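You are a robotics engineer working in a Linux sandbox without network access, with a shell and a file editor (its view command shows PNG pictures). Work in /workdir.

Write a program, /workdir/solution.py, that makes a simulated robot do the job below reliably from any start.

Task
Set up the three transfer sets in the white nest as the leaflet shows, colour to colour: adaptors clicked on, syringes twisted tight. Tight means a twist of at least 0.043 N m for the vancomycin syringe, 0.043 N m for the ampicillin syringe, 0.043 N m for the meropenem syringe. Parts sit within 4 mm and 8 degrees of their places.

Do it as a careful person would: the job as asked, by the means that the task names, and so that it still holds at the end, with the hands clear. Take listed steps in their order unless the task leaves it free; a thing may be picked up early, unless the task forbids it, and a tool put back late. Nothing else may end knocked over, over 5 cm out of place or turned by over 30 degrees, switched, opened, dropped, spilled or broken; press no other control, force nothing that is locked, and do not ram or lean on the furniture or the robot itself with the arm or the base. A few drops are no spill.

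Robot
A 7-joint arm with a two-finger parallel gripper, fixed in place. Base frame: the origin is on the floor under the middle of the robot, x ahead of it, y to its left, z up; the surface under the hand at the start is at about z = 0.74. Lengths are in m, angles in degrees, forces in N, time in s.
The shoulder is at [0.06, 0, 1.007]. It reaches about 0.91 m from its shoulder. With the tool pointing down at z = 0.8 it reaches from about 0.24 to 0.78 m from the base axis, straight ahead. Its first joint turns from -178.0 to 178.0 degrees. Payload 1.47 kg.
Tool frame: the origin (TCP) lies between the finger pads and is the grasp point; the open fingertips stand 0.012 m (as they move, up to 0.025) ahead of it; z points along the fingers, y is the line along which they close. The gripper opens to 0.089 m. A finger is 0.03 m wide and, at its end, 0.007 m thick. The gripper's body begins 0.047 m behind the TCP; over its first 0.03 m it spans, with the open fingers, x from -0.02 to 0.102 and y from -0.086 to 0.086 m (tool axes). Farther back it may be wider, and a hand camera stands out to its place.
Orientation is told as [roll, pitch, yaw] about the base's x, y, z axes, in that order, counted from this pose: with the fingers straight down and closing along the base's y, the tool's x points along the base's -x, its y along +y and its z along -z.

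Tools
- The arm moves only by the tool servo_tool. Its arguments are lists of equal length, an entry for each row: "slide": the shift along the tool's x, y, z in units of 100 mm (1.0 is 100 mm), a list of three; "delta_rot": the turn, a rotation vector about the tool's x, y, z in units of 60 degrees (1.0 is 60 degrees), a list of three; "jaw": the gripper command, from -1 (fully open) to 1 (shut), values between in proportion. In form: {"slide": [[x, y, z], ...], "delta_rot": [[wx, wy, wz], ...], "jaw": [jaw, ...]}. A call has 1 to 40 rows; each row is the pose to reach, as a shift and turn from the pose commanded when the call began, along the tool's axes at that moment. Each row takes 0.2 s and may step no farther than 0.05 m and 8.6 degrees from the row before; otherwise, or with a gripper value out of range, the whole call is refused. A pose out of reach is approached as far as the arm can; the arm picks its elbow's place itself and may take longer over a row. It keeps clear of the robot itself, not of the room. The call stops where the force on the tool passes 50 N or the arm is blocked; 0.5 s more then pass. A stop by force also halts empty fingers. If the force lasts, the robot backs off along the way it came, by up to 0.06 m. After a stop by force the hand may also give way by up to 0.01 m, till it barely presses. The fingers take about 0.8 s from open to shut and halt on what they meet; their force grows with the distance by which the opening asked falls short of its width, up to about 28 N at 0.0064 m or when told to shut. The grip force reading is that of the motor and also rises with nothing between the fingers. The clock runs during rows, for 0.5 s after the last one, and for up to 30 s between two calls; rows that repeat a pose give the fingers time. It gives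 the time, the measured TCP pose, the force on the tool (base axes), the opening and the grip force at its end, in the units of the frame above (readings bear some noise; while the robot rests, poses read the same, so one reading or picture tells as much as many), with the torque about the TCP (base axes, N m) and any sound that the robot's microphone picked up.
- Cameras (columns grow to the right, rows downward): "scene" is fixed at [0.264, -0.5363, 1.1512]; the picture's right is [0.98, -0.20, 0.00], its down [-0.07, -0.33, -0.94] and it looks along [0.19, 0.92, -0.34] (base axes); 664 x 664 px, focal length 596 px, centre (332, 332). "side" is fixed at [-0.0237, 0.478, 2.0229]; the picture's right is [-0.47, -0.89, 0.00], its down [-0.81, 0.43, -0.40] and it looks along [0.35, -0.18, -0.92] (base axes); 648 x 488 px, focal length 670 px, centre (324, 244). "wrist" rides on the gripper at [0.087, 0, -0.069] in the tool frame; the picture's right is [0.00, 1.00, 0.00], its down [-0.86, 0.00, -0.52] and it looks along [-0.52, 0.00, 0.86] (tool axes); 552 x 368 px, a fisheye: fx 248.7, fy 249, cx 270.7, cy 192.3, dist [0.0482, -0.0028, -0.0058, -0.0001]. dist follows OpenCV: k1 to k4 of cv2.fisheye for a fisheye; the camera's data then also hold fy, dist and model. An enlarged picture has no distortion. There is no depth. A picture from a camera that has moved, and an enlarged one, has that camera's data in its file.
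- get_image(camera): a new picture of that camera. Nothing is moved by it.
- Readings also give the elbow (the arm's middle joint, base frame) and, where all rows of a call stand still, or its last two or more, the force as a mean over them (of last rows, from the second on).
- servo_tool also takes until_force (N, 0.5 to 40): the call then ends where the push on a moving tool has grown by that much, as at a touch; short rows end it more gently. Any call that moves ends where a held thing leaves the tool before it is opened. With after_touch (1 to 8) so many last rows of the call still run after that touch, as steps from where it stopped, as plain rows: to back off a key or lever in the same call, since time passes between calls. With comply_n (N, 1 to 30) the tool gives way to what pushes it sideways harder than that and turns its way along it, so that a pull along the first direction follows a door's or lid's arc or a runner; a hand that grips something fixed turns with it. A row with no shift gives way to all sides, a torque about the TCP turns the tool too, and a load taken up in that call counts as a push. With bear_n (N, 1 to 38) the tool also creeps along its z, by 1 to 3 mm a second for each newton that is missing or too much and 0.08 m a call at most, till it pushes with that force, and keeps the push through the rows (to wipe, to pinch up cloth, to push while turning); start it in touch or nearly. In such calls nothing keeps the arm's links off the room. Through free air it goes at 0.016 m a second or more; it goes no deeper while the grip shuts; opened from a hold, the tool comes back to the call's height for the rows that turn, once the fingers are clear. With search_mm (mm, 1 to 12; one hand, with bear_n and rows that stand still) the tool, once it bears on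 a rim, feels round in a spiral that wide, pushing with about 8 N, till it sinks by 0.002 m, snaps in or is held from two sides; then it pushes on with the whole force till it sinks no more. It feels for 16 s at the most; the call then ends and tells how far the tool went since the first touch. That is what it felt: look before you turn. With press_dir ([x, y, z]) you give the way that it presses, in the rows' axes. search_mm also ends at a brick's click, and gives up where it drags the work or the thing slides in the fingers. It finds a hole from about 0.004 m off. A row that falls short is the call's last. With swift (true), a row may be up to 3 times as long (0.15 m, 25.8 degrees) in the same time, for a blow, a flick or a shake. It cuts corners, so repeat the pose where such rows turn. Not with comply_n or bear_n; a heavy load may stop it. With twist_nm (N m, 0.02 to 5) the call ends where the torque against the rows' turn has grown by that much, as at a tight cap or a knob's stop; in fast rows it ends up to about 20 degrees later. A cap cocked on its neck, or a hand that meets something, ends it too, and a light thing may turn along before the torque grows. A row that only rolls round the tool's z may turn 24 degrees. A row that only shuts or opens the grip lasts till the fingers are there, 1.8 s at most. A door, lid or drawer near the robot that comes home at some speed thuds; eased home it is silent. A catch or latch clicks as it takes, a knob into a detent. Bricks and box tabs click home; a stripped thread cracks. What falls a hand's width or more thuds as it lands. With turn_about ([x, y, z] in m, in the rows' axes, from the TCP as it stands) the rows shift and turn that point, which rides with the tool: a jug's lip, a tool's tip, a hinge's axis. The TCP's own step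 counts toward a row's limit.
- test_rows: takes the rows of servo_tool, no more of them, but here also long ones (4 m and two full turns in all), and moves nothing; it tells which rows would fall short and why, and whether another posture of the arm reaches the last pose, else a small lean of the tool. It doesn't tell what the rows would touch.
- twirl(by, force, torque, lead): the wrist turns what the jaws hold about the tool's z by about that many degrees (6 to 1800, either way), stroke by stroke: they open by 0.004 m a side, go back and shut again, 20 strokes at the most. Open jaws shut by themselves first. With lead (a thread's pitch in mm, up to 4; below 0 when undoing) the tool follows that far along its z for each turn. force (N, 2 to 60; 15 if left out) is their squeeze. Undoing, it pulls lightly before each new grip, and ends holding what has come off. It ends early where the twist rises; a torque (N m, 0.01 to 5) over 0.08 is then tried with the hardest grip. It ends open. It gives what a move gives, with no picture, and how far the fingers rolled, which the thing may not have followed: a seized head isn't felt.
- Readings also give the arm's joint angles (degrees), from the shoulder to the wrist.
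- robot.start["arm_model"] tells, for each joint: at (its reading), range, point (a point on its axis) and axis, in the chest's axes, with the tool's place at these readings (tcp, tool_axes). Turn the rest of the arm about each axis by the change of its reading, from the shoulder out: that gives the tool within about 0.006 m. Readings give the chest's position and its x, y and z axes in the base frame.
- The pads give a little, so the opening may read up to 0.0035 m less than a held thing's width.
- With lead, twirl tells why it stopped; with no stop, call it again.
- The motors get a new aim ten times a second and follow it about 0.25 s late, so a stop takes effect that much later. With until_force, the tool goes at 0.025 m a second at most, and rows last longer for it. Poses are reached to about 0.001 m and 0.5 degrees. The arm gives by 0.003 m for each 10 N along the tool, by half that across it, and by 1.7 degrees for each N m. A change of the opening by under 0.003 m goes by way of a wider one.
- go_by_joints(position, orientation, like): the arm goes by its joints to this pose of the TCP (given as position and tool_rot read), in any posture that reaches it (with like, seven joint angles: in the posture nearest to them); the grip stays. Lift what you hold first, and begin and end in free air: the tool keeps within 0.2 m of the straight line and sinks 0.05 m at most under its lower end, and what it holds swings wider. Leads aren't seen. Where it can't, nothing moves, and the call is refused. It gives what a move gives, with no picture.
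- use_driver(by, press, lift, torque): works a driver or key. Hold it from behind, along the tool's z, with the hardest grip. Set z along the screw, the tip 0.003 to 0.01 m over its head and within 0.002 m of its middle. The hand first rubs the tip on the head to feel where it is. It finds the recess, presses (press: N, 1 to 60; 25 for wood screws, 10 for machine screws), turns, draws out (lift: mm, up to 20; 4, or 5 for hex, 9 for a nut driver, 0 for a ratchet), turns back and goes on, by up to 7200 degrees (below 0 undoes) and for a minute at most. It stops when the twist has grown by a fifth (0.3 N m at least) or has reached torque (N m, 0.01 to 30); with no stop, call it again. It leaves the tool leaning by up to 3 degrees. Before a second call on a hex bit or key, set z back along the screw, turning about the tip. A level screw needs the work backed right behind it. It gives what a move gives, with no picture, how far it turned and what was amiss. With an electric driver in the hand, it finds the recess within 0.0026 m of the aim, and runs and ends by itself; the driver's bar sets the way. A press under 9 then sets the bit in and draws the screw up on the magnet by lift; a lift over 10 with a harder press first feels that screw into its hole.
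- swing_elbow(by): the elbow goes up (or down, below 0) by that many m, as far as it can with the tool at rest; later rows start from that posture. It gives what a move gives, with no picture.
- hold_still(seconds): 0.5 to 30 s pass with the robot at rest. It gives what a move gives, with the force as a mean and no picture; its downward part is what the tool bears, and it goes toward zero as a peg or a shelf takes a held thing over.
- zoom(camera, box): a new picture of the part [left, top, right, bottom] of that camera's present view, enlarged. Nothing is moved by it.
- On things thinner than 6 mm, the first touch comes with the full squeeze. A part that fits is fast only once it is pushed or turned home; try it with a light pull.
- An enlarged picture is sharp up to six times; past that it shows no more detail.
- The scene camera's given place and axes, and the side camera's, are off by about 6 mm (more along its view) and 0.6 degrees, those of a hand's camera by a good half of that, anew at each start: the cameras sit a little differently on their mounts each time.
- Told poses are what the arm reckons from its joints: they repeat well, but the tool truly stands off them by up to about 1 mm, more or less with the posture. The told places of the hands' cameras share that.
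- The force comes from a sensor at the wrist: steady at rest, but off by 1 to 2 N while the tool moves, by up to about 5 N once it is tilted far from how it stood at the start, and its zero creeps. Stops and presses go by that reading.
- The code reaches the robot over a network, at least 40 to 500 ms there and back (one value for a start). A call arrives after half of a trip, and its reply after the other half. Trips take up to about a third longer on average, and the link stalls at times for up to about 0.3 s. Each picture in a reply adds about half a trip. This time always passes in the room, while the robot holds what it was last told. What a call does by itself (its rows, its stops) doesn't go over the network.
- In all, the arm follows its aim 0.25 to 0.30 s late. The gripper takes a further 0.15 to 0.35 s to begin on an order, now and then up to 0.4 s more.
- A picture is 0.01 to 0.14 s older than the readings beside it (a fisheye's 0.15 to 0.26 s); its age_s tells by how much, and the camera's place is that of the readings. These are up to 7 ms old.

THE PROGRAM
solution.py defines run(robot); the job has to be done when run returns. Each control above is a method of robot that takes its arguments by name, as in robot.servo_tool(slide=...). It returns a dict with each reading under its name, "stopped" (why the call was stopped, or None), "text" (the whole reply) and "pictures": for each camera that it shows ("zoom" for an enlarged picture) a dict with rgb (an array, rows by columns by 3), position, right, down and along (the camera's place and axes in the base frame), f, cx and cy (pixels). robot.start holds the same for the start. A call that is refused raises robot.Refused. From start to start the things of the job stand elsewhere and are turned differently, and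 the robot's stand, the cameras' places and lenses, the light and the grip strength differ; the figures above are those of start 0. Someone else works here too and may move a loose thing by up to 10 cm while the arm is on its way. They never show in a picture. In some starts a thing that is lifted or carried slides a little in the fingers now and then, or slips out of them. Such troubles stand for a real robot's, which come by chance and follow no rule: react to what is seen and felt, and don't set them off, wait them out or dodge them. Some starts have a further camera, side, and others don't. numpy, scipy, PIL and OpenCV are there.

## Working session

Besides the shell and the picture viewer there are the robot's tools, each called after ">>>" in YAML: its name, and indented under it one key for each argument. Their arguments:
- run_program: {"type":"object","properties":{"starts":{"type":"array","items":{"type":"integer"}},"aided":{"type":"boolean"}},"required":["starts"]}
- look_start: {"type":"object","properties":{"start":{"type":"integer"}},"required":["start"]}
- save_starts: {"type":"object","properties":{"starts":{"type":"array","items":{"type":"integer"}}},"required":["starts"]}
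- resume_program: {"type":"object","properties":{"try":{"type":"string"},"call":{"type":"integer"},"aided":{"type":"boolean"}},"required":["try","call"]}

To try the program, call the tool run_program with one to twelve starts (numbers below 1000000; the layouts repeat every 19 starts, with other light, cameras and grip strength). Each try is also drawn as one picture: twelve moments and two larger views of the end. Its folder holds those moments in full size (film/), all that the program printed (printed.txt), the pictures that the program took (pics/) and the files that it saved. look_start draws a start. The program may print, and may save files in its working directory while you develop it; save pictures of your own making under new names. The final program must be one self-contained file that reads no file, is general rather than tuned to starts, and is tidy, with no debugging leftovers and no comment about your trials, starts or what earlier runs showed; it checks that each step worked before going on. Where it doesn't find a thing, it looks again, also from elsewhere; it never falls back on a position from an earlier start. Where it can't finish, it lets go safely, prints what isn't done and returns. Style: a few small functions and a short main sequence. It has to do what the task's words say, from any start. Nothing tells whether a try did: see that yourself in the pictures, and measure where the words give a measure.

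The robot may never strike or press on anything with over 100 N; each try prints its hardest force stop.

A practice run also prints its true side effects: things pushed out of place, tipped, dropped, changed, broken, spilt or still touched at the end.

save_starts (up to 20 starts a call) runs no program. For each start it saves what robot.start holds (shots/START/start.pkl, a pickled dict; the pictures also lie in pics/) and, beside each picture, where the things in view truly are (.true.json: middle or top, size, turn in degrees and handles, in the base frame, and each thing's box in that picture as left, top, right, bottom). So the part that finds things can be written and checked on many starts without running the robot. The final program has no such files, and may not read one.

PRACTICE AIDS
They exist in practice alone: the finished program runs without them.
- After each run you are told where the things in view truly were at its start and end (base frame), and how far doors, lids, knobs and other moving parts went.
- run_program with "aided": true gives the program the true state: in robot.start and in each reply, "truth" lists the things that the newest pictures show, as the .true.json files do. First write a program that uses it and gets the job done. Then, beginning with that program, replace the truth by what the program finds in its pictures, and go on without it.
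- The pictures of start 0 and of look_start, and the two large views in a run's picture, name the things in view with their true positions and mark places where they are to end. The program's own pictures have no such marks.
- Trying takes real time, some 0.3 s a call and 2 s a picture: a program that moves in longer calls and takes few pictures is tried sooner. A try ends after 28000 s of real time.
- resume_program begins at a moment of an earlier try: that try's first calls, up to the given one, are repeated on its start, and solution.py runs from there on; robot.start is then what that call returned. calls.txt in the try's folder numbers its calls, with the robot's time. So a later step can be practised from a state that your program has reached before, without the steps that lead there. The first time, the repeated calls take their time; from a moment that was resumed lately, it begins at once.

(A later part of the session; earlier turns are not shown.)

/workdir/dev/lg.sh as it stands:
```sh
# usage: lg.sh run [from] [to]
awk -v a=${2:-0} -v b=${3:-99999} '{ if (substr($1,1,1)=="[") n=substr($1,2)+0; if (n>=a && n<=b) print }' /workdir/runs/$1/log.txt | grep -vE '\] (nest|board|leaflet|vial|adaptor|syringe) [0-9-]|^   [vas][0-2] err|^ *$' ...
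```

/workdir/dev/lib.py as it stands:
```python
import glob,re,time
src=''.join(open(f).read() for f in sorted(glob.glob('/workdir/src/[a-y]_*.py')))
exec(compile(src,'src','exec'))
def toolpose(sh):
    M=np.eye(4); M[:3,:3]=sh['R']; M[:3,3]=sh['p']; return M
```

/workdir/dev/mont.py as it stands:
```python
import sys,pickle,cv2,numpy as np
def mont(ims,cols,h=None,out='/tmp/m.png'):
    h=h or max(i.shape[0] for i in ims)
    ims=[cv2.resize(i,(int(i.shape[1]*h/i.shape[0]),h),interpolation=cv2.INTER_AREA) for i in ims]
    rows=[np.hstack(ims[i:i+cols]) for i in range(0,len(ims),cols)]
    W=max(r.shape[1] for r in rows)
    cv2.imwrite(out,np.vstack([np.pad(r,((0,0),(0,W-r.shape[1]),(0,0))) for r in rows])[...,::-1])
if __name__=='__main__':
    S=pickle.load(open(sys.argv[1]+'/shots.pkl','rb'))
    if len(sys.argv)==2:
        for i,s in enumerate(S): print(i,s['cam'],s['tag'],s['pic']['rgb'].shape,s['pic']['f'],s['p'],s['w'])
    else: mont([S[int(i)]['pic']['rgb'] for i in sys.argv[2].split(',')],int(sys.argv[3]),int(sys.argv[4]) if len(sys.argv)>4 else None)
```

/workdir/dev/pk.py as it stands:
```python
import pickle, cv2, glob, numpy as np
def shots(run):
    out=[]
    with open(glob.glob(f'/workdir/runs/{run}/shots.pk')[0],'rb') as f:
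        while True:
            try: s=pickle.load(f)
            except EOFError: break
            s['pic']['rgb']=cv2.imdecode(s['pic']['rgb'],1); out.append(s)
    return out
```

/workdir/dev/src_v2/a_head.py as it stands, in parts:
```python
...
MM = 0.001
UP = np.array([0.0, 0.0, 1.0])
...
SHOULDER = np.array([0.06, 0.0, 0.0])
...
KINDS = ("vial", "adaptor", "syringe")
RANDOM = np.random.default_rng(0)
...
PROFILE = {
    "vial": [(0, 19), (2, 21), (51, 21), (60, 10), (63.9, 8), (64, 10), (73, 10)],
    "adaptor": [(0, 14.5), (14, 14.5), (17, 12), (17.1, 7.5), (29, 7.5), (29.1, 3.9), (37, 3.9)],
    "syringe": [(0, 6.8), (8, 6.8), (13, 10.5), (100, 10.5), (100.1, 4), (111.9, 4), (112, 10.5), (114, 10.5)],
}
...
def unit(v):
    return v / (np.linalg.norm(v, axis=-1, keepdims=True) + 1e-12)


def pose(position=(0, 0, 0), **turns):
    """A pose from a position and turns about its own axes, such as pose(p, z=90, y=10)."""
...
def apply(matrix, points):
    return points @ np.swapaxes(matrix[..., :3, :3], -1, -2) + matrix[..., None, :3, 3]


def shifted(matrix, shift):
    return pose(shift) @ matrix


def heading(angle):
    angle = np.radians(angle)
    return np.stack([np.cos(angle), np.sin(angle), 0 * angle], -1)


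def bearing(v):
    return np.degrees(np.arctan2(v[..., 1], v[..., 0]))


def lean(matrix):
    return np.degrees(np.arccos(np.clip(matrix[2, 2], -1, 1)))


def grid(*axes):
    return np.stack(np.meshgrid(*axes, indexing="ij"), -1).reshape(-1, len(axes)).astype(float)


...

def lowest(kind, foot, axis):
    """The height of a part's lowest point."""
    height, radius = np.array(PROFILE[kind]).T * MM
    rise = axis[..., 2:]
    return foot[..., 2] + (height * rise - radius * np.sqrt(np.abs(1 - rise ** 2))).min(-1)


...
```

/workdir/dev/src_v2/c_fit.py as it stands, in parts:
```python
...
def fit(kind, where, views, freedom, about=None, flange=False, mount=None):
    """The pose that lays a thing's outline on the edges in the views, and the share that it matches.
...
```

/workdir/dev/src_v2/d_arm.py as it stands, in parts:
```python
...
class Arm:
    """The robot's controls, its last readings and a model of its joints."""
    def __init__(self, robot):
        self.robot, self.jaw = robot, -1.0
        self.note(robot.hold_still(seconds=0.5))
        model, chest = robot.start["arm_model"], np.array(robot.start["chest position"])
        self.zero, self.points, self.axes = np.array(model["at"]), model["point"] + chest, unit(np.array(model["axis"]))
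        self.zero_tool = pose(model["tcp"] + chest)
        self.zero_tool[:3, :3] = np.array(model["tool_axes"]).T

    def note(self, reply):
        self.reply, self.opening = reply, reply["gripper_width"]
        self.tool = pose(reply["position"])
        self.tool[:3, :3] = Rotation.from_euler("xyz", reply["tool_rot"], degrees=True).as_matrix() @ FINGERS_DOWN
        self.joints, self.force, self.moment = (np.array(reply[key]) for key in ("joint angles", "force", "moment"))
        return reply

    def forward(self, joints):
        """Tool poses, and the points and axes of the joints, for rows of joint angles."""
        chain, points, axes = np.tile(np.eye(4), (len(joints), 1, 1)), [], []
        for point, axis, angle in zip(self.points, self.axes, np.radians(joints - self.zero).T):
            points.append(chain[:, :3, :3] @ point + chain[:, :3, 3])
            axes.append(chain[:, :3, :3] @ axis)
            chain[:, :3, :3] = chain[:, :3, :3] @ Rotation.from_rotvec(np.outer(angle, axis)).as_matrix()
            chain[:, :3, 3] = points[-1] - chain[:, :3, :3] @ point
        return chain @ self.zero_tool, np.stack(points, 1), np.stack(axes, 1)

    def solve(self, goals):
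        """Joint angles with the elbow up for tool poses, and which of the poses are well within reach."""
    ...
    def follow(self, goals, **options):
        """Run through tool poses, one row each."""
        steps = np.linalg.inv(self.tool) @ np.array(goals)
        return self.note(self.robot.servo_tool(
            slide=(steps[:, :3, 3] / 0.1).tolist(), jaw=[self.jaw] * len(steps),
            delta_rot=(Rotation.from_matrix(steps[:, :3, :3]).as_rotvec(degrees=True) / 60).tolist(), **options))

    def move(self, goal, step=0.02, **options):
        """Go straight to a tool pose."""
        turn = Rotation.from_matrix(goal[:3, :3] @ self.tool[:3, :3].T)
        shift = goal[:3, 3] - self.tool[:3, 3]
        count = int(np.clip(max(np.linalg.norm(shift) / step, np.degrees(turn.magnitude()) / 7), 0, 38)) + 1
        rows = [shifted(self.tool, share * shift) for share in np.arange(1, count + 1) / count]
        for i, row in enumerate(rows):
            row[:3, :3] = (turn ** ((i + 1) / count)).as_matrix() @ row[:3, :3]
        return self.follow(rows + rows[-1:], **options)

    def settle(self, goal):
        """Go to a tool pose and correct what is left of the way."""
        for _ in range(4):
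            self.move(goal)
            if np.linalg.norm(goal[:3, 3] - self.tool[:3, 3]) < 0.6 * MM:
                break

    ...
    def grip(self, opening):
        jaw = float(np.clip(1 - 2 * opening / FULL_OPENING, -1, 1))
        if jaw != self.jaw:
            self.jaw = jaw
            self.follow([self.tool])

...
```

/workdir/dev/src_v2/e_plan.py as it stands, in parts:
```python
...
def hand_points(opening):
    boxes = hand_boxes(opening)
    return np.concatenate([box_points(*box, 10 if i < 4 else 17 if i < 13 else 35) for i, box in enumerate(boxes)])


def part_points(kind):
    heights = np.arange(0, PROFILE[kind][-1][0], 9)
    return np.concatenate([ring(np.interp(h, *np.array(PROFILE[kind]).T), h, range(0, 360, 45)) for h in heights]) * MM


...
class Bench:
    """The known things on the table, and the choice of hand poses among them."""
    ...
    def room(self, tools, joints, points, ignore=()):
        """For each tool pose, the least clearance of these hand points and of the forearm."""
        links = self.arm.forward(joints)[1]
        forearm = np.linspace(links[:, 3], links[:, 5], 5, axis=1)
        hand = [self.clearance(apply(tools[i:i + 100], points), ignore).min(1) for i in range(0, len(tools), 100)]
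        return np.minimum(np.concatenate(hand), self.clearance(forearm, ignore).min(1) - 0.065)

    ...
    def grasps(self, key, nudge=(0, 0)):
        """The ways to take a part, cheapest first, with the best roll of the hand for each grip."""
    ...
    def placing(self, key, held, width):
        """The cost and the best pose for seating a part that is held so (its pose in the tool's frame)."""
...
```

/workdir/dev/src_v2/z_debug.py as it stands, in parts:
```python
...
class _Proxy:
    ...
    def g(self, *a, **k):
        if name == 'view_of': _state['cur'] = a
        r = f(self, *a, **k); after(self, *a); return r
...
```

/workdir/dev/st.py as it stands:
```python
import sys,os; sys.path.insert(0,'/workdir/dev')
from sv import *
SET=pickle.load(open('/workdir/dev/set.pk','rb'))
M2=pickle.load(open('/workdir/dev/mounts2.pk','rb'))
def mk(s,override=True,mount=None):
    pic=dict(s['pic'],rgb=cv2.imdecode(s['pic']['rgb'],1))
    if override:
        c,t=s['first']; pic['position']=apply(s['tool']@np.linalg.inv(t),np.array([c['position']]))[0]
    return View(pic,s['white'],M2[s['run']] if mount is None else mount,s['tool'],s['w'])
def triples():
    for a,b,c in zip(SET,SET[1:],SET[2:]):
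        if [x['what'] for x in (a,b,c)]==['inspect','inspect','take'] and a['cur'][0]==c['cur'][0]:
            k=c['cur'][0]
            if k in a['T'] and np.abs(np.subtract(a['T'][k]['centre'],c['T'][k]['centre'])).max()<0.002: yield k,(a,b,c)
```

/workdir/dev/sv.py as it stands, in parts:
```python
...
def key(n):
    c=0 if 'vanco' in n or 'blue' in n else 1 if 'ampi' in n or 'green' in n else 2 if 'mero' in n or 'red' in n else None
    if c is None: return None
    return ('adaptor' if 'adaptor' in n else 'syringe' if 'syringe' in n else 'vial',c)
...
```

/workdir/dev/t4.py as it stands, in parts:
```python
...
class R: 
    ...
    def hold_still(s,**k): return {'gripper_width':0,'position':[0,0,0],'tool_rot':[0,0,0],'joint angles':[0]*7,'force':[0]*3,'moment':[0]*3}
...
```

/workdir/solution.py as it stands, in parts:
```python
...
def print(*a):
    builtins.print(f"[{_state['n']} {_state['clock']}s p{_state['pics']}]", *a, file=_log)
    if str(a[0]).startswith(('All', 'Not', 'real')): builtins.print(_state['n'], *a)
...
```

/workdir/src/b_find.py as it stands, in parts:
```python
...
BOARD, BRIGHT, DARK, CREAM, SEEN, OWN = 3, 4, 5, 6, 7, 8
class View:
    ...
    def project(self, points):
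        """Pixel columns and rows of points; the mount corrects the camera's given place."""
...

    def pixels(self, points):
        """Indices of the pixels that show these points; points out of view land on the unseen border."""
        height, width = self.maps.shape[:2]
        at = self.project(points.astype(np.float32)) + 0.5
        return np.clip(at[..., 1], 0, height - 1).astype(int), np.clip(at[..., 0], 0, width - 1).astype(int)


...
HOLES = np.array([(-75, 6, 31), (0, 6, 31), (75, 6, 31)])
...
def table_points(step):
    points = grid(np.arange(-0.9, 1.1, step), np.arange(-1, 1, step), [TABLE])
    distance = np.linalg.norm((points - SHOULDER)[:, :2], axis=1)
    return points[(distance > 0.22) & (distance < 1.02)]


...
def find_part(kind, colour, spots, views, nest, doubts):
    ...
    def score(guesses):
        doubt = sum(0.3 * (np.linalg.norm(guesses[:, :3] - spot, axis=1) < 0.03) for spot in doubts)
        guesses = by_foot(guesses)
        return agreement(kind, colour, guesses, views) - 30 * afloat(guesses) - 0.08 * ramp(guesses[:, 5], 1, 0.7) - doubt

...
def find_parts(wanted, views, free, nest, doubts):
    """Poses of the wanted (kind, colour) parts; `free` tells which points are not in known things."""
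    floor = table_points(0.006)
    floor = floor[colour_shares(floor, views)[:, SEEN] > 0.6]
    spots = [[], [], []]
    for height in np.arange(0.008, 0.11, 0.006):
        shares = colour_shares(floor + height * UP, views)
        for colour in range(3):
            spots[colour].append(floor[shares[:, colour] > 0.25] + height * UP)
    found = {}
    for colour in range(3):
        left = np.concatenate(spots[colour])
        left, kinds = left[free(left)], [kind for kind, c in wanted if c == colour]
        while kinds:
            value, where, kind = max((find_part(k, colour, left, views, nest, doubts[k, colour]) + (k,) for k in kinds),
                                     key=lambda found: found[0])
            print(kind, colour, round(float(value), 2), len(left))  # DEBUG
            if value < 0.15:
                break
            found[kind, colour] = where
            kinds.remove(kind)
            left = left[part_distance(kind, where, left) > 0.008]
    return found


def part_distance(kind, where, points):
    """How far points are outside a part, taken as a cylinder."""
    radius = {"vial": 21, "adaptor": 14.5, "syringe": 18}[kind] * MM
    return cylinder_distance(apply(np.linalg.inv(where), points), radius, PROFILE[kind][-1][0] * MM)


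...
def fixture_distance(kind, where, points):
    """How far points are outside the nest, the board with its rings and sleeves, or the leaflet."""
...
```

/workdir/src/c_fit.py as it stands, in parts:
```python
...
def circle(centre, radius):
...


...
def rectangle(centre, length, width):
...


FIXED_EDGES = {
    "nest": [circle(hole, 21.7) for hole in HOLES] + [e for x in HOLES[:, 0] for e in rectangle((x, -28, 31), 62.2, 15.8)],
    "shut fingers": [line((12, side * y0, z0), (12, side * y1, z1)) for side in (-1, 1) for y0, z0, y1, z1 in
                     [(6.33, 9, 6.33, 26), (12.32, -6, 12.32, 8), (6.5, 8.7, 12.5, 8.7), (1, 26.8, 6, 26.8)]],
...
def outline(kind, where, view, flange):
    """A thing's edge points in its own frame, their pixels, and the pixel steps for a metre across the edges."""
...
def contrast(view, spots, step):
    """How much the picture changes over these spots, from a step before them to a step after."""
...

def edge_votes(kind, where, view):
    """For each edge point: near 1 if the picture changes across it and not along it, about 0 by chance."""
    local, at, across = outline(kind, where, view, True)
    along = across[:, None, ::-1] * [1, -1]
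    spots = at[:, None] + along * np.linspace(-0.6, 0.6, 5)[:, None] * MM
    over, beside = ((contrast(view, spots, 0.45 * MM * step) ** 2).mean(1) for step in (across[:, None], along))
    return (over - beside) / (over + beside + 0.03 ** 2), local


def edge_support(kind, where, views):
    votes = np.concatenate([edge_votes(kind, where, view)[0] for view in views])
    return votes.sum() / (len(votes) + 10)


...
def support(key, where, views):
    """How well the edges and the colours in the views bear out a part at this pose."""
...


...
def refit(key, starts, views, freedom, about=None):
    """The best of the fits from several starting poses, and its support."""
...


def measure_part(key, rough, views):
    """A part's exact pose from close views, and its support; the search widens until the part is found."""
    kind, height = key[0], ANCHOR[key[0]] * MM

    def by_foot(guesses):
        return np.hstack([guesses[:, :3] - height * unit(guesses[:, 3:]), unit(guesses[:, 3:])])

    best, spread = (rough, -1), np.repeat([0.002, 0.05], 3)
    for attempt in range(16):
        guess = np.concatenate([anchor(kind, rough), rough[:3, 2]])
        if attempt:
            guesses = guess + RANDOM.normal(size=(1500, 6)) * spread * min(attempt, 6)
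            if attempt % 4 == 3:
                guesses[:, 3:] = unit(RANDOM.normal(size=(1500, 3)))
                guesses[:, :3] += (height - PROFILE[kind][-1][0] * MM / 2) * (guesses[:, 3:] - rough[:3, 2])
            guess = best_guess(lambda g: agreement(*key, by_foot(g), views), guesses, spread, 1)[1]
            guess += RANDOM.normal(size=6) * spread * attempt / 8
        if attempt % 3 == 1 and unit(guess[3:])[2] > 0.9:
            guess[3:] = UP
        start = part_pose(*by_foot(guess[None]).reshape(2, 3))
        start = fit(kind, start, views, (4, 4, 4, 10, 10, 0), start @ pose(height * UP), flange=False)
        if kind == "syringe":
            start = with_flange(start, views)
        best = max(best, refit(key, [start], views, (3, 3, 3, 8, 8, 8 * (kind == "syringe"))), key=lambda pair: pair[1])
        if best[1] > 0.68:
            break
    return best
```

```bash
cd /workdir; tail -14 runs/019_start22/calls.txt; tail -7 runs/019_start22/log.txt | cut -c1-200; cat src/a_head.py src/d_arm.py > solution.py; cat >> solution.py <<'E'

def run(robot):
    np.set_printoptions(precision=3, suppress=True)
    arm = Arm.__new__(Arm); arm.robot, arm.jaw = robot, 0.2
    arm.note(robot.hold_still(seconds=1)); print('open', arm.opening, arm.tool[:3, 3], arm.force, arm.moment)
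    arm.grip(0); t0 = arm.tool; print('shut', arm.opening, arm.force, arm.moment)
    inward = -heading(bearing(arm.tool[:3, 3] - SHOULDER)); r = np.linalg.norm((arm.tool[:3, 3] - SHOULDER)[:2])
    give = 0.2 * inward - (1.5 * r - 0.15) * UP
    def press(rows, force, way):
        arm.follow(rows, bear_n=force, press_dir=(arm.tool[:3, :3].T @ unit(way)).tolist())
    press([arm.tool] * 10, 15, give); print('pressed', (arm.tool - t0)[:3, 3] / MM, arm.force, arm.moment)
    total = 0
    for d in [-4, -4, 4, 4, 4, 4, 4, 4, 4, 4, 8, 8, 8]:
        total += d
        press([arm.tool @ pose(z=-d * k / 3) for k in (1, 2, 3)], 15, give)
        print(total, round(bearing(arm.tool[:3, 0]) - bearing(t0[:3, 0]), 1), arm.force, arm.moment)
    for n in (4, 4):
        press([arm.tool] * n, 1, give); print('unloaded', (arm.tool - t0)[:3, 3] / MM, arm.force, arm.moment)
E
```

```text
416 655.3 s go_by_joints
417 656.5 s servo_tool
418 658.8 s servo_tool
419 660.5 s servo_tool
420 664.4 s servo_tool
421 665.6 s servo_tool
422 666.7 s servo_tool
423 667.7 s servo_tool
424 668.7 s servo_tool
425 670.1 s servo_tool
426 671.7 s servo_tool
427 672.8 s hold_still
428 672.9 s zoom
429 674.7 s go_by_joints
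[408 642.7s p63]    stroke 94 15 twist 0.021 0.02 [-1.4 -2.2 13.6] None [0.488  0.4025 0.842 ]
[420 664.4s p63]    stroke 86 15 twist 0.12 0.12 [ 0.  -0.9 14.6] None [0.4889 0.4025 0.8422]
[428 672.8s p64]    confirm ('syringe', 1) [-0.7 -0.4  0.4] 0.5874595992111702
[428 672.8s p64]    borne syringe 1 0.52 0.74
[428 672.8s p64]   CONFIRM s1 err [2.  0.2 0.3] lean 0.6/1 yaw 0
[429 674.7s p64] All three sets are fitted and tight.
[429 674.7s p64] real 1032 cpu 38
```

>>> resume_program:
  try: "019_start22"
  call: 425

```text
start 22: the program ran to its end; ended at 695 s after 18 calls; force stops 0; side effects: dock syringe1 is still touched; picture: runs/021_start22/film.png
truly, at the start (base frame, m): vial nest middle [0.491, 0.406, 0.755], turned 135.0 degrees; open vancomycin vial middle [0.307, 0.806, 0.776], turned -178.0 degrees; open ampicillin vial middle [0.362, 0.606, 0.78], turned -100.0 degrees; open meropenem vial middle [0.182, 0.754, 0.779], turned 118.0 degrees; blue vial adaptor middle [0.146, 0.418, 0.758], turned -114.0 degrees; vancomycin syringe middle [0.407, 0.56, 0.797], turned 172.0 degrees; green vial adaptor middle [0.08, 0.544, 0.758], turned -145.0 degrees; ampicillin syringe middle [0.235, 0.364, 0.797], turned -92.0 degrees; red vial adaptor middle [0.279, 0.418, 0.758], turned 148.0 degrees; meropenem syringe middle [0.187, 0.511, 0.803], turned -102.0 degrees; transfer set board middle [0.209, 0.597, 0.763], turned -45.0 degrees
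truly, at the end (base frame, m): vial nest middle [0.491, 0.406, 0.755], turned 135.0 degrees; open vancomycin vial middle [0.539, 0.348, 0.787], turned -153.0 degrees; open ampicillin vial middle [0.486, 0.401, 0.788], turned 34.0 degrees; open meropenem vial middle [0.433, 0.455, 0.787], turned 47.0 degrees; blue vial adaptor middle [0.539, 0.348, 0.832], turned 154.0 degrees; vancomycin syringe middle [0.539, 0.349, 0.9], turned 134.0 degrees; green vial adaptor middle [0.486, 0.401, 0.832], turned 123.0 degrees; ampicillin syringe middle [0.487, 0.401, 0.901], turned -178.0 degrees; red vial adaptor middle [0.433, 0.455, 0.832], turned 99.0 degrees; meropenem syringe middle [0.433, 0.455, 0.9], turned 135.0 degrees; transfer batch leaflet middle [0.544, 0.615, 0.873], turned -45.0 degrees; transfer set board middle [0.209, 0.597, 0.763], turned -45.0 degrees
open 0.0504 [0.487 0.401 0.94 ] [ 0.  -0.2  0.4] [ 0.05 -0.02  0.01]
shut 0.0356 [-0.1 -0.1  0.5] [ 0.03 -0.02  0.  ]
pressed [-0.2 -0.5 -0.2] [-0.9 -0.7 16. ] [-0.02  0.14  0.  ]
-4 -3.4 [-0.5 -0.5 16.1] [0.03 0.03 0.07]
-8 -7.8 [ 0.1 -0.2 14.7] [0.03 0.02 0.08]
-4 -4.0 [-0.2  0.4 15.6] [ 0.07  0.01 -0.05]
0 -0.3 [ 0.9  0.4 14. ] [ 0.09 -0.08 -0.05]
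4 3.8 [-0.4 -0.2 15.8] [ 0.    0.07 -0.04]
8 7.7 [-0.2  0.3 15.2] [ 0.11 -0.01 -0.04]
12 12.1 [ 0.1  0.4 15.4] [ 0.1   0.03 -0.04]
16 16.0 [-0.3  0.4 15.7] [ 0.11  0.04 -0.03]
20 20.0 [ 0.4  0.6 15.2] [ 0.09  0.   -0.03]
24 24.0 [ 0.9  1.  13.9] [ 0.2  -0.11  0.  ]
32 32.0 [ 0.1  0.4 15.1] [ 0.12 -0.03 -0.02]
40 40.1 [-0.5  0.6 16.7] [ 0.14  0.18 -0.01]
48 47.9 [-0.6  0.2 16.4] [ 0.08  0.07 -0.01]
unloaded [-0.2  1.2  0.1] [-0.1  0.9  3.1] [ 0.23 -0.04  0.02]
unloaded [0.4 0.5 0.4] [-0.1  1.   1.2] [ 0.22 -0.05  0.  ]
```

```bash
cd /workdir/dev; cat > t10.py <<'E'
from sv import *
for r in sys.argv[1:]:
    S=shots(r); last=None
    for s in S:
        T={key(t['name']):t for t in s['truth'] or []}
        if s['cur'] and s['cur'][0][0]=='syringe' and 'confirm' in s['stack']:
            c=s['cur'][0][1]; print(r[-2:],s['n'],c,[(T[k,c]['yaw'],T[k,c]['foot_top_z'][0]) for k in KINDS if (k,c) in T])
E
python3 t10.py 019_start22; grep stroke ../runs/019_start22/log.txt | cut -c1-70; ls ../runs/021_start22 ../runs/019_start22; cat ../runs/019_start22/printed.txt | head
```

```text
22 270 0 [(-139.0, 0.751), (170.0, 0.814), (135.0, 0.845)]
22 293 0 [(-153.0, 0.751), (154.0, 0.813), (134.0, 0.843)]
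22 324 2 [(76.0, 0.751), (129.0, 0.814), (135.0, 0.845)]
22 348 2 [(47.0, 0.751), (99.0, 0.813), (135.0, 0.843)]
22 379 1 [(80.0, 0.751), (172.0, 0.814), (134.0, 0.845)]
22 428 1 [(37.0, 0.751), (127.0, 0.813), (134.0, 0.843)]
[264 394.8s p50]    stroke 105 6 twist 0.005 0.01 [-2.5 -0.8  6.1] Non
[275 416.5s p51]    stroke 181 15 twist 0.018 0.02 [-1.6 -0.6 13.8] No
[287 440.5s p51]    stroke 180 15 twist 0.118 0.12 [-1.7 -0.6 16.3] No
[318 487.7s p56]    stroke 120 6 twist 0.008 0.01 [-1.4 -0.4  5.3] Non
[329 509.4s p57]    stroke 180 15 twist 0.009 0.01 [-1.2 -1.2 14.6] No
[341 533.5s p57]    stroke 180 15 twist 0.11 0.11 [-1.8 -1.9 16.5] Non
[373 581.2s p62]    stroke 135 6 twist 0.008 0.01 [-1.2  0.4  4.9] Non
[385 603.2s p63]    stroke 94 15 twist 0.012 0.01 [-1.1 -1.6 14.5] Non
[396 622.8s p63]    stroke 86 15 twist 0.001 0.0 [-0.2 -1.8 15.2] None
[408 642.7s p63]    stroke 94 15 twist 0.021 0.02 [-1.4 -2.2 13.6] Non
[420 664.4s p63]    stroke 86 15 twist 0.12 0.12 [ 0.  -0.9 14.6] None
../runs/019_start22:
calls.txt
film
film.png
log.txt
pics
printed.txt
shots.pk
solution.py

../runs/021_start22:
calls.txt
film
film.png
printed.txt
solution.py
429 All three sets are fitted and tight.
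429 real 1032 cpu 38
```

```bash
cd /workdir; cat src/a_head.py src/d_arm.py > solution.py; cat >> solution.py <<'E'

def run(robot):
    np.set_printoptions(precision=3, suppress=True)
    arm = Arm.__new__(Arm); arm.robot, arm.jaw = robot, 0.2
    arm.note(robot.hold_still(seconds=1))
    arm.grip(0); t0 = arm.tool
    inward = -heading(bearing(arm.tool[:3, 3] - SHOULDER)); r = np.linalg.norm((arm.tool[:3, 3] - SHOULDER)[:2])
    give = 0.2 * inward - (1.5 * r - 0.15) * UP
    def press(rows, force, way):
        arm.follow(rows, bear_n=force, press_dir=(arm.tool[:3, :3].T @ unit(way)).tolist())
    def series(force, steps):
        press([arm.tool] * 8, force, give); out = []
        for d in steps:
            n = max(3, abs(d) // 7)
            press([arm.tool @ pose(z=-d * k / n) for k in range(1, n + 1)], force, give)
            out.append(f"{(bearing(arm.tool[:3, 0]) - bearing(t0[:3, 0]) + 180) % 360 - 180:.0f}:{arm.moment[2]:.2f}{arm.reply.get('heard') or ''}")
        print(force, ' '.join(out))
    series(15, [2, 2, 2, 2, 20, 32] + [-6] * 14 + [2, 2, 2, 2])
    series(22, [-6] * 7 + [2, 2, 2, 2])
    series(30, [-6] * 8 + [2, 2, 2, 2])
E
```

```text
(no output)
```

>>> resume_program:
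  try: "019_start22"
  call: 425

```text
start 22: the program ran to its end; ended at 738 s after 52 calls; force stops 0; side effects: dock syringe1 is still touched; picture: runs/022_start22/film.png
truly, at the start (base frame, m): vial nest middle [0.491, 0.406, 0.755], turned 135.0 degrees; open vancomycin vial middle [0.307, 0.806, 0.776], turned -178.0 degrees; open ampicillin vial middle [0.362, 0.606, 0.78], turned -100.0 degrees; open meropenem vial middle [0.182, 0.754, 0.779], turned 118.0 degrees; blue vial adaptor middle [0.146, 0.418, 0.758], turned -114.0 degrees; vancomycin syringe middle [0.407, 0.56, 0.797], turned 172.0 degrees; green vial adaptor middle [0.08, 0.544, 0.758], turned -145.0 degrees; ampicillin syringe middle [0.235, 0.364, 0.797], turned -92.0 degrees; red vial adaptor middle [0.279, 0.418, 0.758], turned 148.0 degrees; meropenem syringe middle [0.187, 0.511, 0.803], turned -102.0 degrees; transfer set board middle [0.209, 0.597, 0.763], turned -45.0 degrees
truly, at the end (base frame, m): vial nest middle [0.491, 0.406, 0.755], turned 135.0 degrees; open vancomycin vial middle [0.539, 0.348, 0.787], turned -153.0 degrees; open ampicillin vial middle [0.487, 0.401, 0.787], turned -12.0 degrees; open meropenem vial middle [0.433, 0.455, 0.787], turned 47.0 degrees; blue vial adaptor middle [0.539, 0.348, 0.832], turned 154.0 degrees; vancomycin syringe middle [0.539, 0.349, 0.9], turned 134.0 degrees; green vial adaptor middle [0.487, 0.401, 0.832], turned 33.0 degrees; ampicillin syringe middle [0.484, 0.396, 0.9], turned 45.0 degrees; red vial adaptor middle [0.433, 0.455, 0.832], turned 99.0 degrees; meropenem syringe middle [0.433, 0.455, 0.9], turned 135.0 degrees; transfer batch leaflet middle [0.544, 0.615, 0.873], turned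 -45.0 degrees; transfer set board middle [0.209, 0.597, 0.763], turned -45.0 degrees
15 2:-0.05 4:-0.05 6:-0.06 8:-0.07 28:-0.02 60:-0.01 54:0.01 48:0.02 42:0.02 36:0.01 30:0.01 24:0.03 18:0.04 12:0.06 6:0.01 0:0.08 -6:0.09 -12:0.08 -18:0.11 -24:0.06 -22:-0.05 -20:-0.06 -18:-0.06 -16:-0.06
22 -22:0.07 -28:0.10 -34:0.09 -40:0.12 -46:0.12 -52:0.12 -58:0.10 -56:-0.06 -54:-0.06 -52:-0.06 -50:-0.07
30 -56:0.05 -62:0.11 -68:0.13 -74:0.13 -80:0.14 -86:0.12 -91:0.14 -98:0.13 -96:-0.07 -94:-0.09 -92:-0.07 -90:-0.07
```

```bash
cd /workdir/dev; export OMP_NUM_THREADS=1 OPENBLAS_NUM_THREADS=1; cat > t11.py <<'E'
from sv import *
np.set_printoptions(precision=3,suppress=True,linewidth=200)
class Fake:
    Refused=KeyError
    def __init__(s,n): s.start=pickle.load(open(f'/workdir/shots/{n}/start.pkl','rb'))
    def hold_still(s,**k): return s.start
S=shots('019_start28'); s=S[28]; J=Bench(Arm(Fake(28))); J.parts=dict(s['parts']); J.fixtures=s['fixtures']; k=s['cur'][0]; print(k)
G=J.grasps(k); g=G[np.argmin([x.cost+J.placing(k,x.held,x.width)[0] for x in G[:8]])]
del J.parts[k]; c,W,_=J.placing(k,g.held,g.width); goal=shifted(W,0.05*UP)@np.linalg.inv(g.held); start=shifted(g.tool,0.05*UP)
q,ok=J.arm.solve(np.array([start,goal])); print(c,q,ok,start[:3,3],goal[:3,3])
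load=apply(g.held,part_points('vial')); P=np.concatenate([hand_points(0.042),load])
js=np.linspace(q[0],q[1],24); print(J.room(J.arm.forward(js)[0],js,P))
print(J.arm.solve(shifted(np.array([start,goal]),0.08*UP)))
for name_,w in J.fixtures.items(): print(name_,w[:2,3],fixture_distance(name_,w,apply(start,P)).min(),fixture_distance(name_,w,apply(goal,P)).min())
E
python3 t11.py
```

```text
('vial', 2)
0.006655268385450256 [[ 32.838  19.868   0.    111.148  -0.006  48.835  17.423]
 [ -3.332  31.316   0.     92.492   0.003  56.189  -3.328]] [ True  True] [0.509 0.29  0.852] [ 0.66  -0.035  0.857]
[ 0.01   0.01   0.011  0.011  0.011  0.012  0.012  0.012  0.012  0.021  0.033  0.032  0.034  0.039  0.044  0.046  0.035  0.025  0.015  0.007  0.003 -0.003 -0.005 -0.003]
(array([[ 32.839,  13.973,   0.   , 105.361,  -0.004,  60.517,  17.421],
       [ -3.332,  26.815,   0.   ,  85.932,   0.003,  67.251,  -3.328]]), array([ True,  True]))
board [0.49  0.237] 0.009800264108674782 0.148934959679155
leaflet [0.841 0.243] 0.06995112906291251 0.21196587972018693
nest [0.714 0.017] 0.23378235277683093 0.029999999999999943
```

```bash
cd /workdir/dev; export OMP_NUM_THREADS=1 OPENBLAS_NUM_THREADS=1; cat > t12.py <<'E'
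from st import *
X,Y=np.meshgrid(np.arange(-125,125,0.2),np.arange(52,-52,-0.2)); P=np.stack([X,Y,31+0*X],-1)*MM; acc=0; cnt=0; E=0
for r in M2:
    tr=[s for s in SET if s['run']==r and s['what']=='measure_nest'][:3]; V=[mk(s) for s in tr]; W=fit('nest',tr[0]['fixtures']['nest'],V,(8,8,0,0,0,3))
    for v in V:
        at=v.project(apply(W,P.reshape(-1,3))).reshape(*X.shape,2).astype(np.float32)
        im=cv2.remap(v.rgb,at,None,cv2.INTER_LINEAR); m=cv2.remap(np.ascontiguousarray(v.maps[...,SEEN]),at,None,cv2.INTER_NEAREST)>0
        g=np.log(im.mean(2)+0.2); gy,gx=np.gradient(g); m=cv2.erode(m.astype(np.uint8),np.ones((9,9)))>0
        acc=acc+im*m[...,None]; cnt=cnt+m; E=E+np.minimum(np.hypot(gx,gy),0.05)*m
acc/=np.maximum(cnt,1)[...,None]; E/=np.maximum(cnt,1); x=X[0]; y=Y[:,0]
from scipy.signal import find_peaks
for p,ax in ((E[:,np.abs(x)<90].mean(1),y),(E[np.abs(y)<15].mean(0),x)):
    i,_=find_peaks(p,prominence=0.003); print([(round(ax[j],1),round(float(p[j]),3)) for j in i if abs(ax[j])>0.7*abs(ax).max()])
mont([np.clip(acc*150,0,255).astype(np.uint8),np.dstack([np.clip(E*8000,0,255).astype(np.uint8)]*3)],1,330)
E
python3 t12.py
```

```text
[(np.float64(45.4), 0.013), (np.float64(42.6), 0.014), (np.float64(39.0), 0.045), (np.float64(-39.0), 0.045), (np.float64(-46.6), 0.015)]
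[(np.float64(-111.8), 0.036), (np.float64(-96.0), 0.025), (np.float64(95.8), 0.025), (np.float64(112.0), 0.037), (np.float64(115.2), 0.01)]
```

View /tmp/m.png

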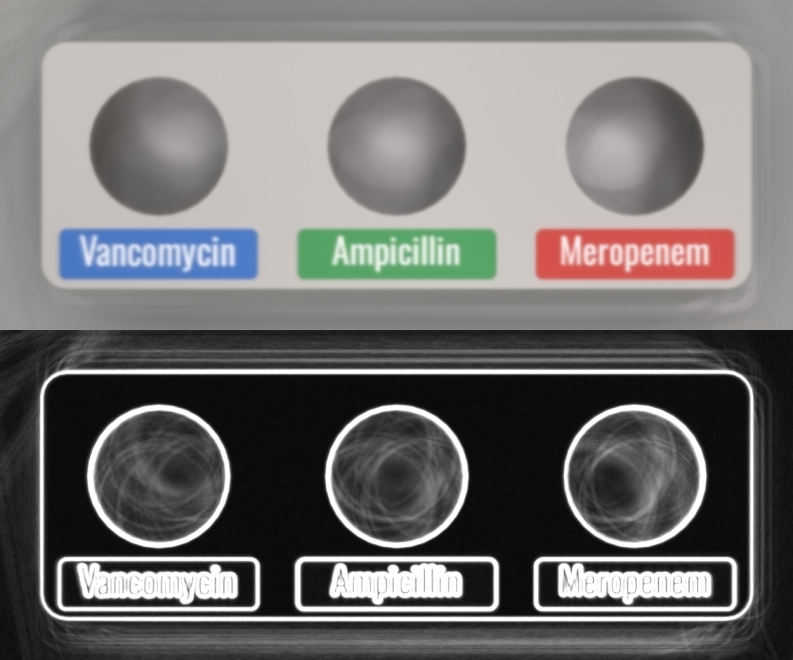

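```bash
cd /workdir; cat runs/018*/log.txt runs/019*/log.txt | awk '/HOLD/{k=substr($5,1,1)} /touch gap/{t[k]=t[k] sprintf(" %.1f",$NF*1000)} /search gap/{t[k]=t[k] sprintf(">%.1f",$NF*1000)} /click/{c=c sprintf(" %s%.1f",($5=="snap"?"":"!"),$6*1000)} END{for(k in t) print k,t[k]; print c}'; sh dev/lg.sh 019_start20 | grep -vE 'borne|INSPECT|confirm' | cut -c1-150 | sed -n '18,75p'
```

```text
v  0.4 0.3 0.4 -0.2 20.8>0.9 17.4>2.6 18.7>0.7 17.9>-0.3 17.3>-0.8 19.8>-0.6 19.8>0.1 18.4>-0.9 20.1>0.1 -0.3 0.4 -2.5 16.4>-2.3 20.4>1.3 19.8>0.3 -0.7 0.3 -0.5 0.1 0.9 17.0>-0.9 -0.7 0.5 -0.2 3.6>-4.1 0.4 0.4 0.1 0.3 0.6 0.9 18.2>-0.2
a  -0.9 -0.8 -0.8 1.6 -0.3 -0.8 -7.7 -6.7 1.9 -1.6 -1.1 -0.7 -0.6 -1.9 -1.6 -1.2 -0.4 -0.7 -0.7 -1.3 -0.9 -0.3 -0.3 -0.3 -1.4 0.3 -1.0 -0.8 -0.7 -0.8 -0.5 0.5
s  -0.3 1.1 -3.1 3.0>-2.4 -0.9 -0.0 -0.8 -1.0 -0.9 -0.6 -0.7 -2.6 -1.0 -1.7 -1.3 -1.6 -1.9 -1.8 -1.9 -6.2 -6.0 -2.1 -0.7 -1.6 -0.7
 -1.5 -1.6 -0.8 -1.5 -1.7 -1.0 !6.5 -3.0 -2.4 -1.8 -1.9 -2.7 -2.6 -3.5 -4.1 -1.8 -1.5 -2.9 -1.8 -1.5 -1.6 -1.4 -2.4 -0.6 -2.6 -1.8 -1.9 -1.7 -1.9 -1.9
112 p27 touch gap 0.0197
113 p27 * servo_tool stopped in row 3: it sank and bears again, or is held from two sides; the commanded pose is now the measured o None [0.1, -0.2, 0
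113 p27 search gap -0.0006
117 p28 CONFIRM v0 err [6.4 -0.8 -1.1] lean 1.4/0
124 p30 grasp ('vial', 1) 0.0971 ((0.0), 0.042)
132 p31 TAKEN v1 err [1.6 -0.8 -0.2] lean 0.3/0 w 0.042 held [-0.0003 0. 0.0559] 179.9
136 p32 in hand 0.7745 [-0.0002 -0.0001 -0.0005] 0.042
136 p32 HOLD v1 err [0.7 -0.2 -0.9] lean 0.2/0 q [-0.3 48.1 1.9 64.5 -1.5 67.4 -43.3]
140 p33 in hand 0.7510 [-0. 0.0002 0.0002] 0.042
140 p33 HOLD v1 err [0.6 -0.5 -0.7] lean 0.3/0 q [-0.4 50.1 1.9 66. -1.6 63.9 -43.3]
140 p33 touch gap 0.0197
141 p33 * servo_tool stopped in row 3: it sank and bears again, or is held from two sides; the commanded pose is now the measured o None [-0.3, 0.2, 0
141 p33 search gap 8.1629e-05
145 p34 CONFIRM v1 err [3.8 -1.1 4.] lean 1.1/0
158 p38 grasp ('vial', 2) 0.1042 ((0.0), 0.042)
166 p39 TAKEN v2 err [1.4 0.4 -1.1] lean 0.5/0 w 0.0416 held [0.0002 0. 0.0558] 179.9
170 p40 in hand 0.8060 [0. -0.0001 -0.0006] 0.0416
170 p40 HOLD v2 err [0.7 -0.3 -0.5] lean 0.2/0 q [-5.7 44.8 0.3 70.2 -0.3 64.9 -50.3]
175 p41 in hand 0.8177 [-0.0003 0.0001 -0.0002] 0.0416
175 p41 HOLD v2 err [0.3 -0.9 -1.1] lean 0.4/1 q [-5.9 47.3 0.5 71. -0.2 62.1 -50.4]
175 p41 touch gap 0.0183
176 p41 * servo_tool stopped in row 3: it sank and bears again, or is held from two sides; the commanded pose is now the measured o None [0.6, -0.1, 0
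176 p41 search gap -0.0009
180 p42 CONFIRM v2 err [0.7 -0.8 0.3] lean 1.1/0
190 p44 grasp ('adaptor', 0) 0.4221 ((0.0), 0.015)
198 p45 TAKEN a0 err [2.3 -1. -1.2] lean 1.0/0 w 0.0148 held [-0.0004 0. 0.0447] 179.9
202 p46 in hand 0.4697 [0.0007 -0.0013 -0.0109] 0.0148
202 p46 HOLD a0 err [2. -1.9 -12.2] lean 0.4/1 q [7.5 52.7 -0.8 49.6 0.8 77.7 7.]
206 p46 touch gap -0.0076
209 p47 in hand 0.5154 [-0.0007 0.0004 -0.0165] 0.0148
209 p47 HOLD a0 err [1.3 -0.8 -29.1] lean 0.7/1 q [7.5 52.7 -0.8 49.7 0.8 77.6 7.]
211 p47 touch gap -0.0066
214 p48 in hand 0.3951 [-0.0002 -0. -0.0028] 0.0148
214 p48 HOLD a0 err [1. -2. -31.2] lean 0.3/1 q [7.7 52.3 -1. 47.6 0.3 79.9 6.7]
214 p48 Looking again: the blue adaptor did not go into its place.
218 p49 in hand 0.2664 [0. 0.0003 0.0012] 0.0148
218 p49 HOLD a0 err [1.9 -1.3 -31.4] lean 0.1/1 q [8.6 23.7 2. 101.4 -1.5 54.5 -3.7]
260 p62 SURVEY mount [0.0003 -0.0008 -0.0026 0.0059 -0.0098 0.0029] nest [0.7293 0.0109] -101.0 [0.724, 0.012, 0.755] -99.0 
267 p64 grasp ('vial', 0) 0.1645 ((0.0), 0.042)
275 p65 * servo_tool stopped in row 4: the held thing left the tool; the commanded pose is now the measured one None [0.2, 0.3, 0.3] 
275 p65 TAKEN v0 err [1.4 -0.7 50.4] lean 1.3/0 w 0.0 held [-0.0003 0. 0.0558] 180.0
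276 p65 Looking again: the blue vial slipped out.
313 p78 SURVEY mount [0.0003 -0.0008 -0.0026 0.0059 -0.0098 0.0029] nest [0.7293 0.0109] -101.0 [0.724, 0.012, 0.755] -99.0 
320 p80 grasp ('vial', 0) 0.1472 ((0.0), 0.042)
328 p81 TAKEN v0 err [0.8 0.4 -0.4] lean 0.9/0 w 0.042 held [0.0001 0. 0.0565] 179.9
331 p82 in hand 0.8159 [0. 0.0002 0.0002] 0.042
331 p82 HOLD v0 err [0.3 -0. 0.5] lean 0.1/1 q [6.7 54.2 0.5 53.8 -0.7 72. -37.9]
338 p83 in hand 0.7901 [0.0001 -0.0001 -0.0002] 0.042
338 p83 HOLD v0 err [0.1 -0.3 -0.4] lean 0.2/1 q [6.6 55.8 0.6 55.8 -0.8 68.4 -37.8]
338 p83 touch gap 0.0200
339 p83 * servo_tool stopped in row 3: it sank and bears again, or is held from two sides; the commanded pose is now the measured o None [-0.1, -0.3, 
339 p83 search gap 9.3221e-05
343 p84 CONFIRM v0 err [6.8 -2. 1.] lean 0.6/0
350 p86 grasp ('adaptor', 0) 0.0273 ((0.0), 0.015)
358 p87 TAKEN a0 err [0.7 -0.5 -1.] lean 0.8/0 w 0.0148 held [0.0003 0. 0.0439] 179.8
362 p88 in hand 0.7868 [-0.0006 0.0002 -0.0014] 0.0148
362 p88 HOLD a0 err [-0.2 -0.5 -2.6] lean 0.6/1 q [8.1 53.1 -2.4 49.2 2. 77.7 6.]
367 p88 touch gap 0.0019
```

```bash
cd /workdir; grep -h refused runs/01[89]*/log.txt | cut -c1-200 | head -5; python3 - <<'E'
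import re
def sub(p,a,b,n=1):
    s=open(p).read(); assert s.count(a)>=1,(p,a); open(p,'w').write(s.replace(a,b) if n==0 else s.replace(a,b,n))
A,B,C,D='/workdir/src/a_head.py','/workdir/src/b_find.py','/workdir/src/c_fit.py','/workdir/src/d_arm.py'
sub(A,'''def heading(angle):''','''def between(start, end, count):
    """Poses in equal steps from one pose to another, the last of them at the end."""
    turn = Rotation.from_matrix(end[:3, :3] @ start[:3, :3].T)
    poses = [shifted(start, (end - start)[:3, 3] * (i + 1) / count) for i in range(count)]
    for i, matrix in enumerate(poses):
        matrix[:3, :3] = (turn ** ((i + 1) / count)).as_matrix() @ matrix[:3, :3]
    return poses


def heading(angle):''')
sub(A,'''def lowest(kind, foot, axis):''','''def length(kind):
    return PROFILE[kind][-1][0] * MM


def lowest(kind, foot, axis):''')
sub(B,'''    def pixels(self, points):''','''    def without(self, things, channels=slice(None)):
        """Leave out what is covered by things, each given by its points."""
        cover = np.zeros(self.maps.shape[:2], np.uint8)
        for points in things:
            cv2.fillConvexPoly(cover, cv2.convexHull(self.project(points).clip(-9999, 9999).astype(np.int32)), 1)
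        self.maps[cover > 0, channels] = 0
        return self

    def pixels(self, points):''')
sub(B,"radius, PROFILE[kind][-1][0] * MM)","radius, length(kind))")
sub(B,"axis=1) < 0.03) for spot in doubts","axis=1) < 0.02) for spot in doubts")
sub(B,'''    floor = table_points(0.006)
''','''    for view, colour in itertools.product(views, range(3)):
        view.without([apply(nest, grid(HOLES[colour, 0] + [-33, 33], [-38, -18], [31]) * MM)], colour)
    floor = table_points(0.006)
''')
sub(C,"(height - PROFILE[kind][-1][0] * MM / 2) * (guesses[:, 3:] - rough[:3, 2])","RANDOM.uniform(0, height - length(kind) / 2, (1500, 1)) * (guesses[:, 3:] - rough[:3, 2])")
sub(C,'''    "nest": [circle(hole, 21.7) for hole in HOLES] + [e for x in HOLES[:, 0] for e in rectangle((x, -28, 31), 62.2, 15.8)],
''','''    "nest": [circle(hole, 21.7) for hole in HOLES] + rectangle((0, 0, 31), 223.8, 78)
            + [edge for x in HOLES[:, 0] for edge in rectangle((x, -28, 31), 62.2, 15.8)],
''')
sub(C,'''def edge_votes(kind, where, view):
    """For each edge point: near 1 if the picture changes across it and not along it, about 0 by chance."""
    local, at, across = outline(kind, where, view, True)
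    along = across[:, None, ::-1] * [1, -1]
    spots = at[:, None] + along * np.linspace(-0.6, 0.6, 5)[:, None] * MM
    over, beside = ((contrast(view, spots, 0.45 * MM * step) ** 2).mean(1) for step in (across[:, None], along))
    return (over - beside) / (over + beside + 0.03 ** 2), local


def edge_support(kind, where, views):
    votes = np.concatenate([edge_votes(kind, where, view)[0] for view in views])
    return votes.sum() / (len(votes) + 10)
''','''def edge_votes(kind, where, views):
    """For each edge point: near 1 if the picture changes across it and not along it, about 0 by chance."""
    votes = []
    for view in views:
        _, at, across = outline(kind, where, view, True)
        along = across[:, None, ::-1] * [1, -1]
        spots = at[:, None] + along * np.linspace(-0.6, 0.6, 5)[:, None] * MM
        over, beside = ((contrast(view, spots, 0.45 * MM * step) ** 2).mean(1) for step in (across[:, None], along))
        votes.append((over - beside) / (over + beside + 0.03 ** 2))
    return np.concatenate(votes)


def edge_support(kind, where, views):
    votes = edge_votes(kind, where, views)
    return votes.sum() / (len(votes) + 10)
''')
sub(C,"def measure_part(key, rough, views):","def measure_part(key, rough, views, attempts=16):")
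sub(C,"for attempt in range(16):","for attempt in range(attempts):")
s=open(C).read()
s+='''

def measure_held(key, tool, held, views):
    """A held part's pose in the tool's frame: as before, unless it has slid or swung between the pads."""
    where, slant = tool @ held, pitch(held)
    middle, pads = (tool @ pose(point, y=slant) for point in (centre(key[0], held), 0.012 * UP))
    freedom = (1, 0.3, 2, 0.5, 3, 2 * (key[0] == "syringe"))
    best, backing = refit(key, [where], views, freedom, middle)
    if backing < 0.7:
        starts = [where @ pose(slide * MM * UP) for slide in range(-21, 16, 3)]
        starts += [pivot @ pose(y=way * turn) @ np.linalg.inv(pivot) @ where
                   for pivot in (middle, pads) for turn in range(5, 41, 5) for way in (-1, 1)]
        other, value = refit(key, starts, views, freedom, middle)
        if value > backing + 0.08:
            best, backing = refit(key, [other], views, freedom, middle)
    print("   in hand", round(backing, 2), ((best - where)[:3, 3] / MM).round(1), round(pitch(np.linalg.inv(tool) @ best) - slant, 1))  # DEBUG
    return np.linalg.inv(tool) @ best if backing > 0.35 else held
'''
open(C,'w').write(s)
sub(D,'''        self.zero_tool[:3, :3] = np.array(model["tool_axes"]).T
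''','''        self.zero_tool[:3, :3] = np.array(model["tool_axes"]).T
        self.lens = apply(np.linalg.inv(self.tool), np.array([robot.start["pictures"]["wrist"]["position"]]))
        self.free_force = self.force
''')
sub(D,'''        self.reply, self.opening = reply, reply["gripper_width"]
''','''        self.reply, self.opening, self.resting = reply, reply["gripper_width"], False
''')
sub(D,'''    def forward(self, joints):''','''    def rest(self):
        """Come to rest, so that a picture and the readings belong together."""
        if not self.resting:
            self.note(self.robot.hold_still(seconds=0.5))
            self.resting = True

    def forward(self, joints):''')
s=open(D).read()
i=s.index("        turn = Rotation.from_matrix(goal[:3, :3] @ self.tool[:3, :3].T)\n        shift"); j=s.index("    def settle")
s=s[:i]+'''        angle = np.degrees(Rotation.from_matrix(goal[:3, :3] @ self.tool[:3, :3].T).magnitude())
        count = int(min(max(np.linalg.norm((goal - self.tool)[:3, 3]) / step, angle / 7), 38)) + 1
        return self.follow(between(self.tool, goal, count) + [goal], **options)

'''+s[j:]
i=s.index("    def press(")
s=s[:i]+'''    def press(self, goals, force, sink=0.001, **options):
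        """Run through tool poses while pressing down on a thing that may sink by about so much.

        The loaded arm gives upward and outward, so the press is aimed a little inward.
        """
        reach = (self.tool[:3, 3] - SHOULDER) * [1, 1, 0]
        give = (0.2 * unit(reach) + (1.5 * np.linalg.norm(reach) - 0.15) * UP) * MM
        way = -unit(force * give + sink * UP)
        return self.follow(goals, bear_n=float(np.clip(force - self.free_force @ way, 1, 30)),
                           press_dir=(self.tool[:3, :3].T @ way).tolist(), **options)

    def unload(self):
        """Give way until the hand barely presses."""
        if (self.force - self.free_force)[2] > 3:
            self.press([self.tool] * 8, 1, 0)
'''
open(D,'w').write(s)
sub(A,'''def grid(*axes):''','''def pitch(matrix):
    """How far a pose's z is turned about the y axis."""
    return np.degrees(np.arctan2(matrix[0, 2], matrix[2, 2]))


def grid(*axes):''')
sub(A,'''def lowest(kind, foot, axis):''','''def centre(kind, where):
    return where[:3, 3] + length(kind) / 2 * where[:3, 2]


def lowest(kind, foot, axis):''')
E
cd dev; export OMP_NUM_THREADS=1 OPENBLAS_NUM_THREADS=1; cat > b5.py <<'E'
from st import *
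import lib; lib.print=lambda *a:None
R=collections.defaultdict(list); t0=time.time()
for n,s in enumerate(SET):
    if s['what']!='check_hold' or SET[n-1]['what']!='take' or n%2!=int(sys.argv[1]): continue
    k=s['key']; v=mk(s); t=s['T'][k]; T=s['tool']
    H=measure_held(k,T,s['held'],[v]); W=T@H; e=T[:3,:3].T@(centre(k[0],W)-t['centre'])*1000; sup=support(k,W,[v]); R[k[0]].append((*e,lean(W)-t['tilt'],sup))
    if np.linalg.norm(e)>2.3 or abs(lean(W)-t['tilt'])>2.5 or sup<0.45: print(s['run'][-2:],s['i'],k,e.round(1),round(lean(W)),t['tilt'],round(sup,2))
    if n%3==0:
        M=pose(centre(k[0],H),y=pitch(H)); turn,sl=(RANDOM.uniform(-25,25),0) if n%4<2 else (0,RANDOM.uniform(-10,10))
        H2=measure_held(k,T,M@pose(sl*MM*UP,y=turn)@np.linalg.inv(M)@H,[v]); d=np.linalg.norm((H2-H)[:3,3])*1000
        R['pert'].append((d,))
        if d>1.5: print('   perturbed',s['run'][-2:],s['i'],k,round(turn),round(sl),round(d,1),round(support(k,T@H2,[v]),2),round(sup,2))
for k,v in R.items():
    v=np.array(v); m=np.median(v,0); print(k,len(v),'median',m.round(2),'mad',(1.5*np.median(np.abs(v-m),0)).round(2))
print(time.time()-t0)
E
(python3 b5.py 0 > /tmp/o0 2>&1 &); python3 b5.py 1; sleep 25; cat /tmp/o0
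```

```text
t2 65 ('syringe', 2) [-1.7  1.   1.7] 0 0 0.84
25 62 ('syringe', 1) [-1.7 -0.4  1.9] 0 1 0.8
27 91 ('vial', 0) [-0.6 -0.3 -4. ] 116 87 0.58
vial 26 median [ 0.4   0.04 -0.33  0.16  0.81] mad [0.65 0.71 0.45 0.31 0.09]
adaptor 18 median [ 0.06  0.28  0.07 -0.03  0.59] mad [0.41 0.39 0.38 0.49 0.06]
pert 21 median [0.33] mad [0.32]
syringe 11 median [-0.49 -0.06  1.56  0.57  0.8 ] mad [0.79 0.52 0.53 0.36 0.06]
81.98608636856079
   perturbed t2 58 ('syringe', 1) -12 0 1.9 0.84 0.75
   perturbed 19 114 ('syringe', 1) -24 0 4.6 0.76 0.72
   perturbed 22 19 ('vial', 2) 0 8 4.8 0.74 0.73
   perturbed 22 55 ('syringe', 2) 0 5 2.0 0.76 0.86
26 61 ('syringe', 1) [-1.8  0.6  2.2] 0 0 0.85
28 98 ('syringe', 2) [-1.2  0.2  3.6] 1 0 0.8
vial 19 median [0.47 0.32 0.03 0.39 0.82] mad [0.54 0.43 0.39 0.46 0.07]
pert 17 median [0.35] mad [0.41]
adaptor 13 median [ 0.06  0.23  0.24 -0.08  0.6 ] mad [0.32 0.39 0.56 0.64 0.03]
syringe 13 median [-0.41  0.24  0.63  0.68  0.76] mad [0.58 0.32 0.94 0.18 0.03]
49.69993758201599
```

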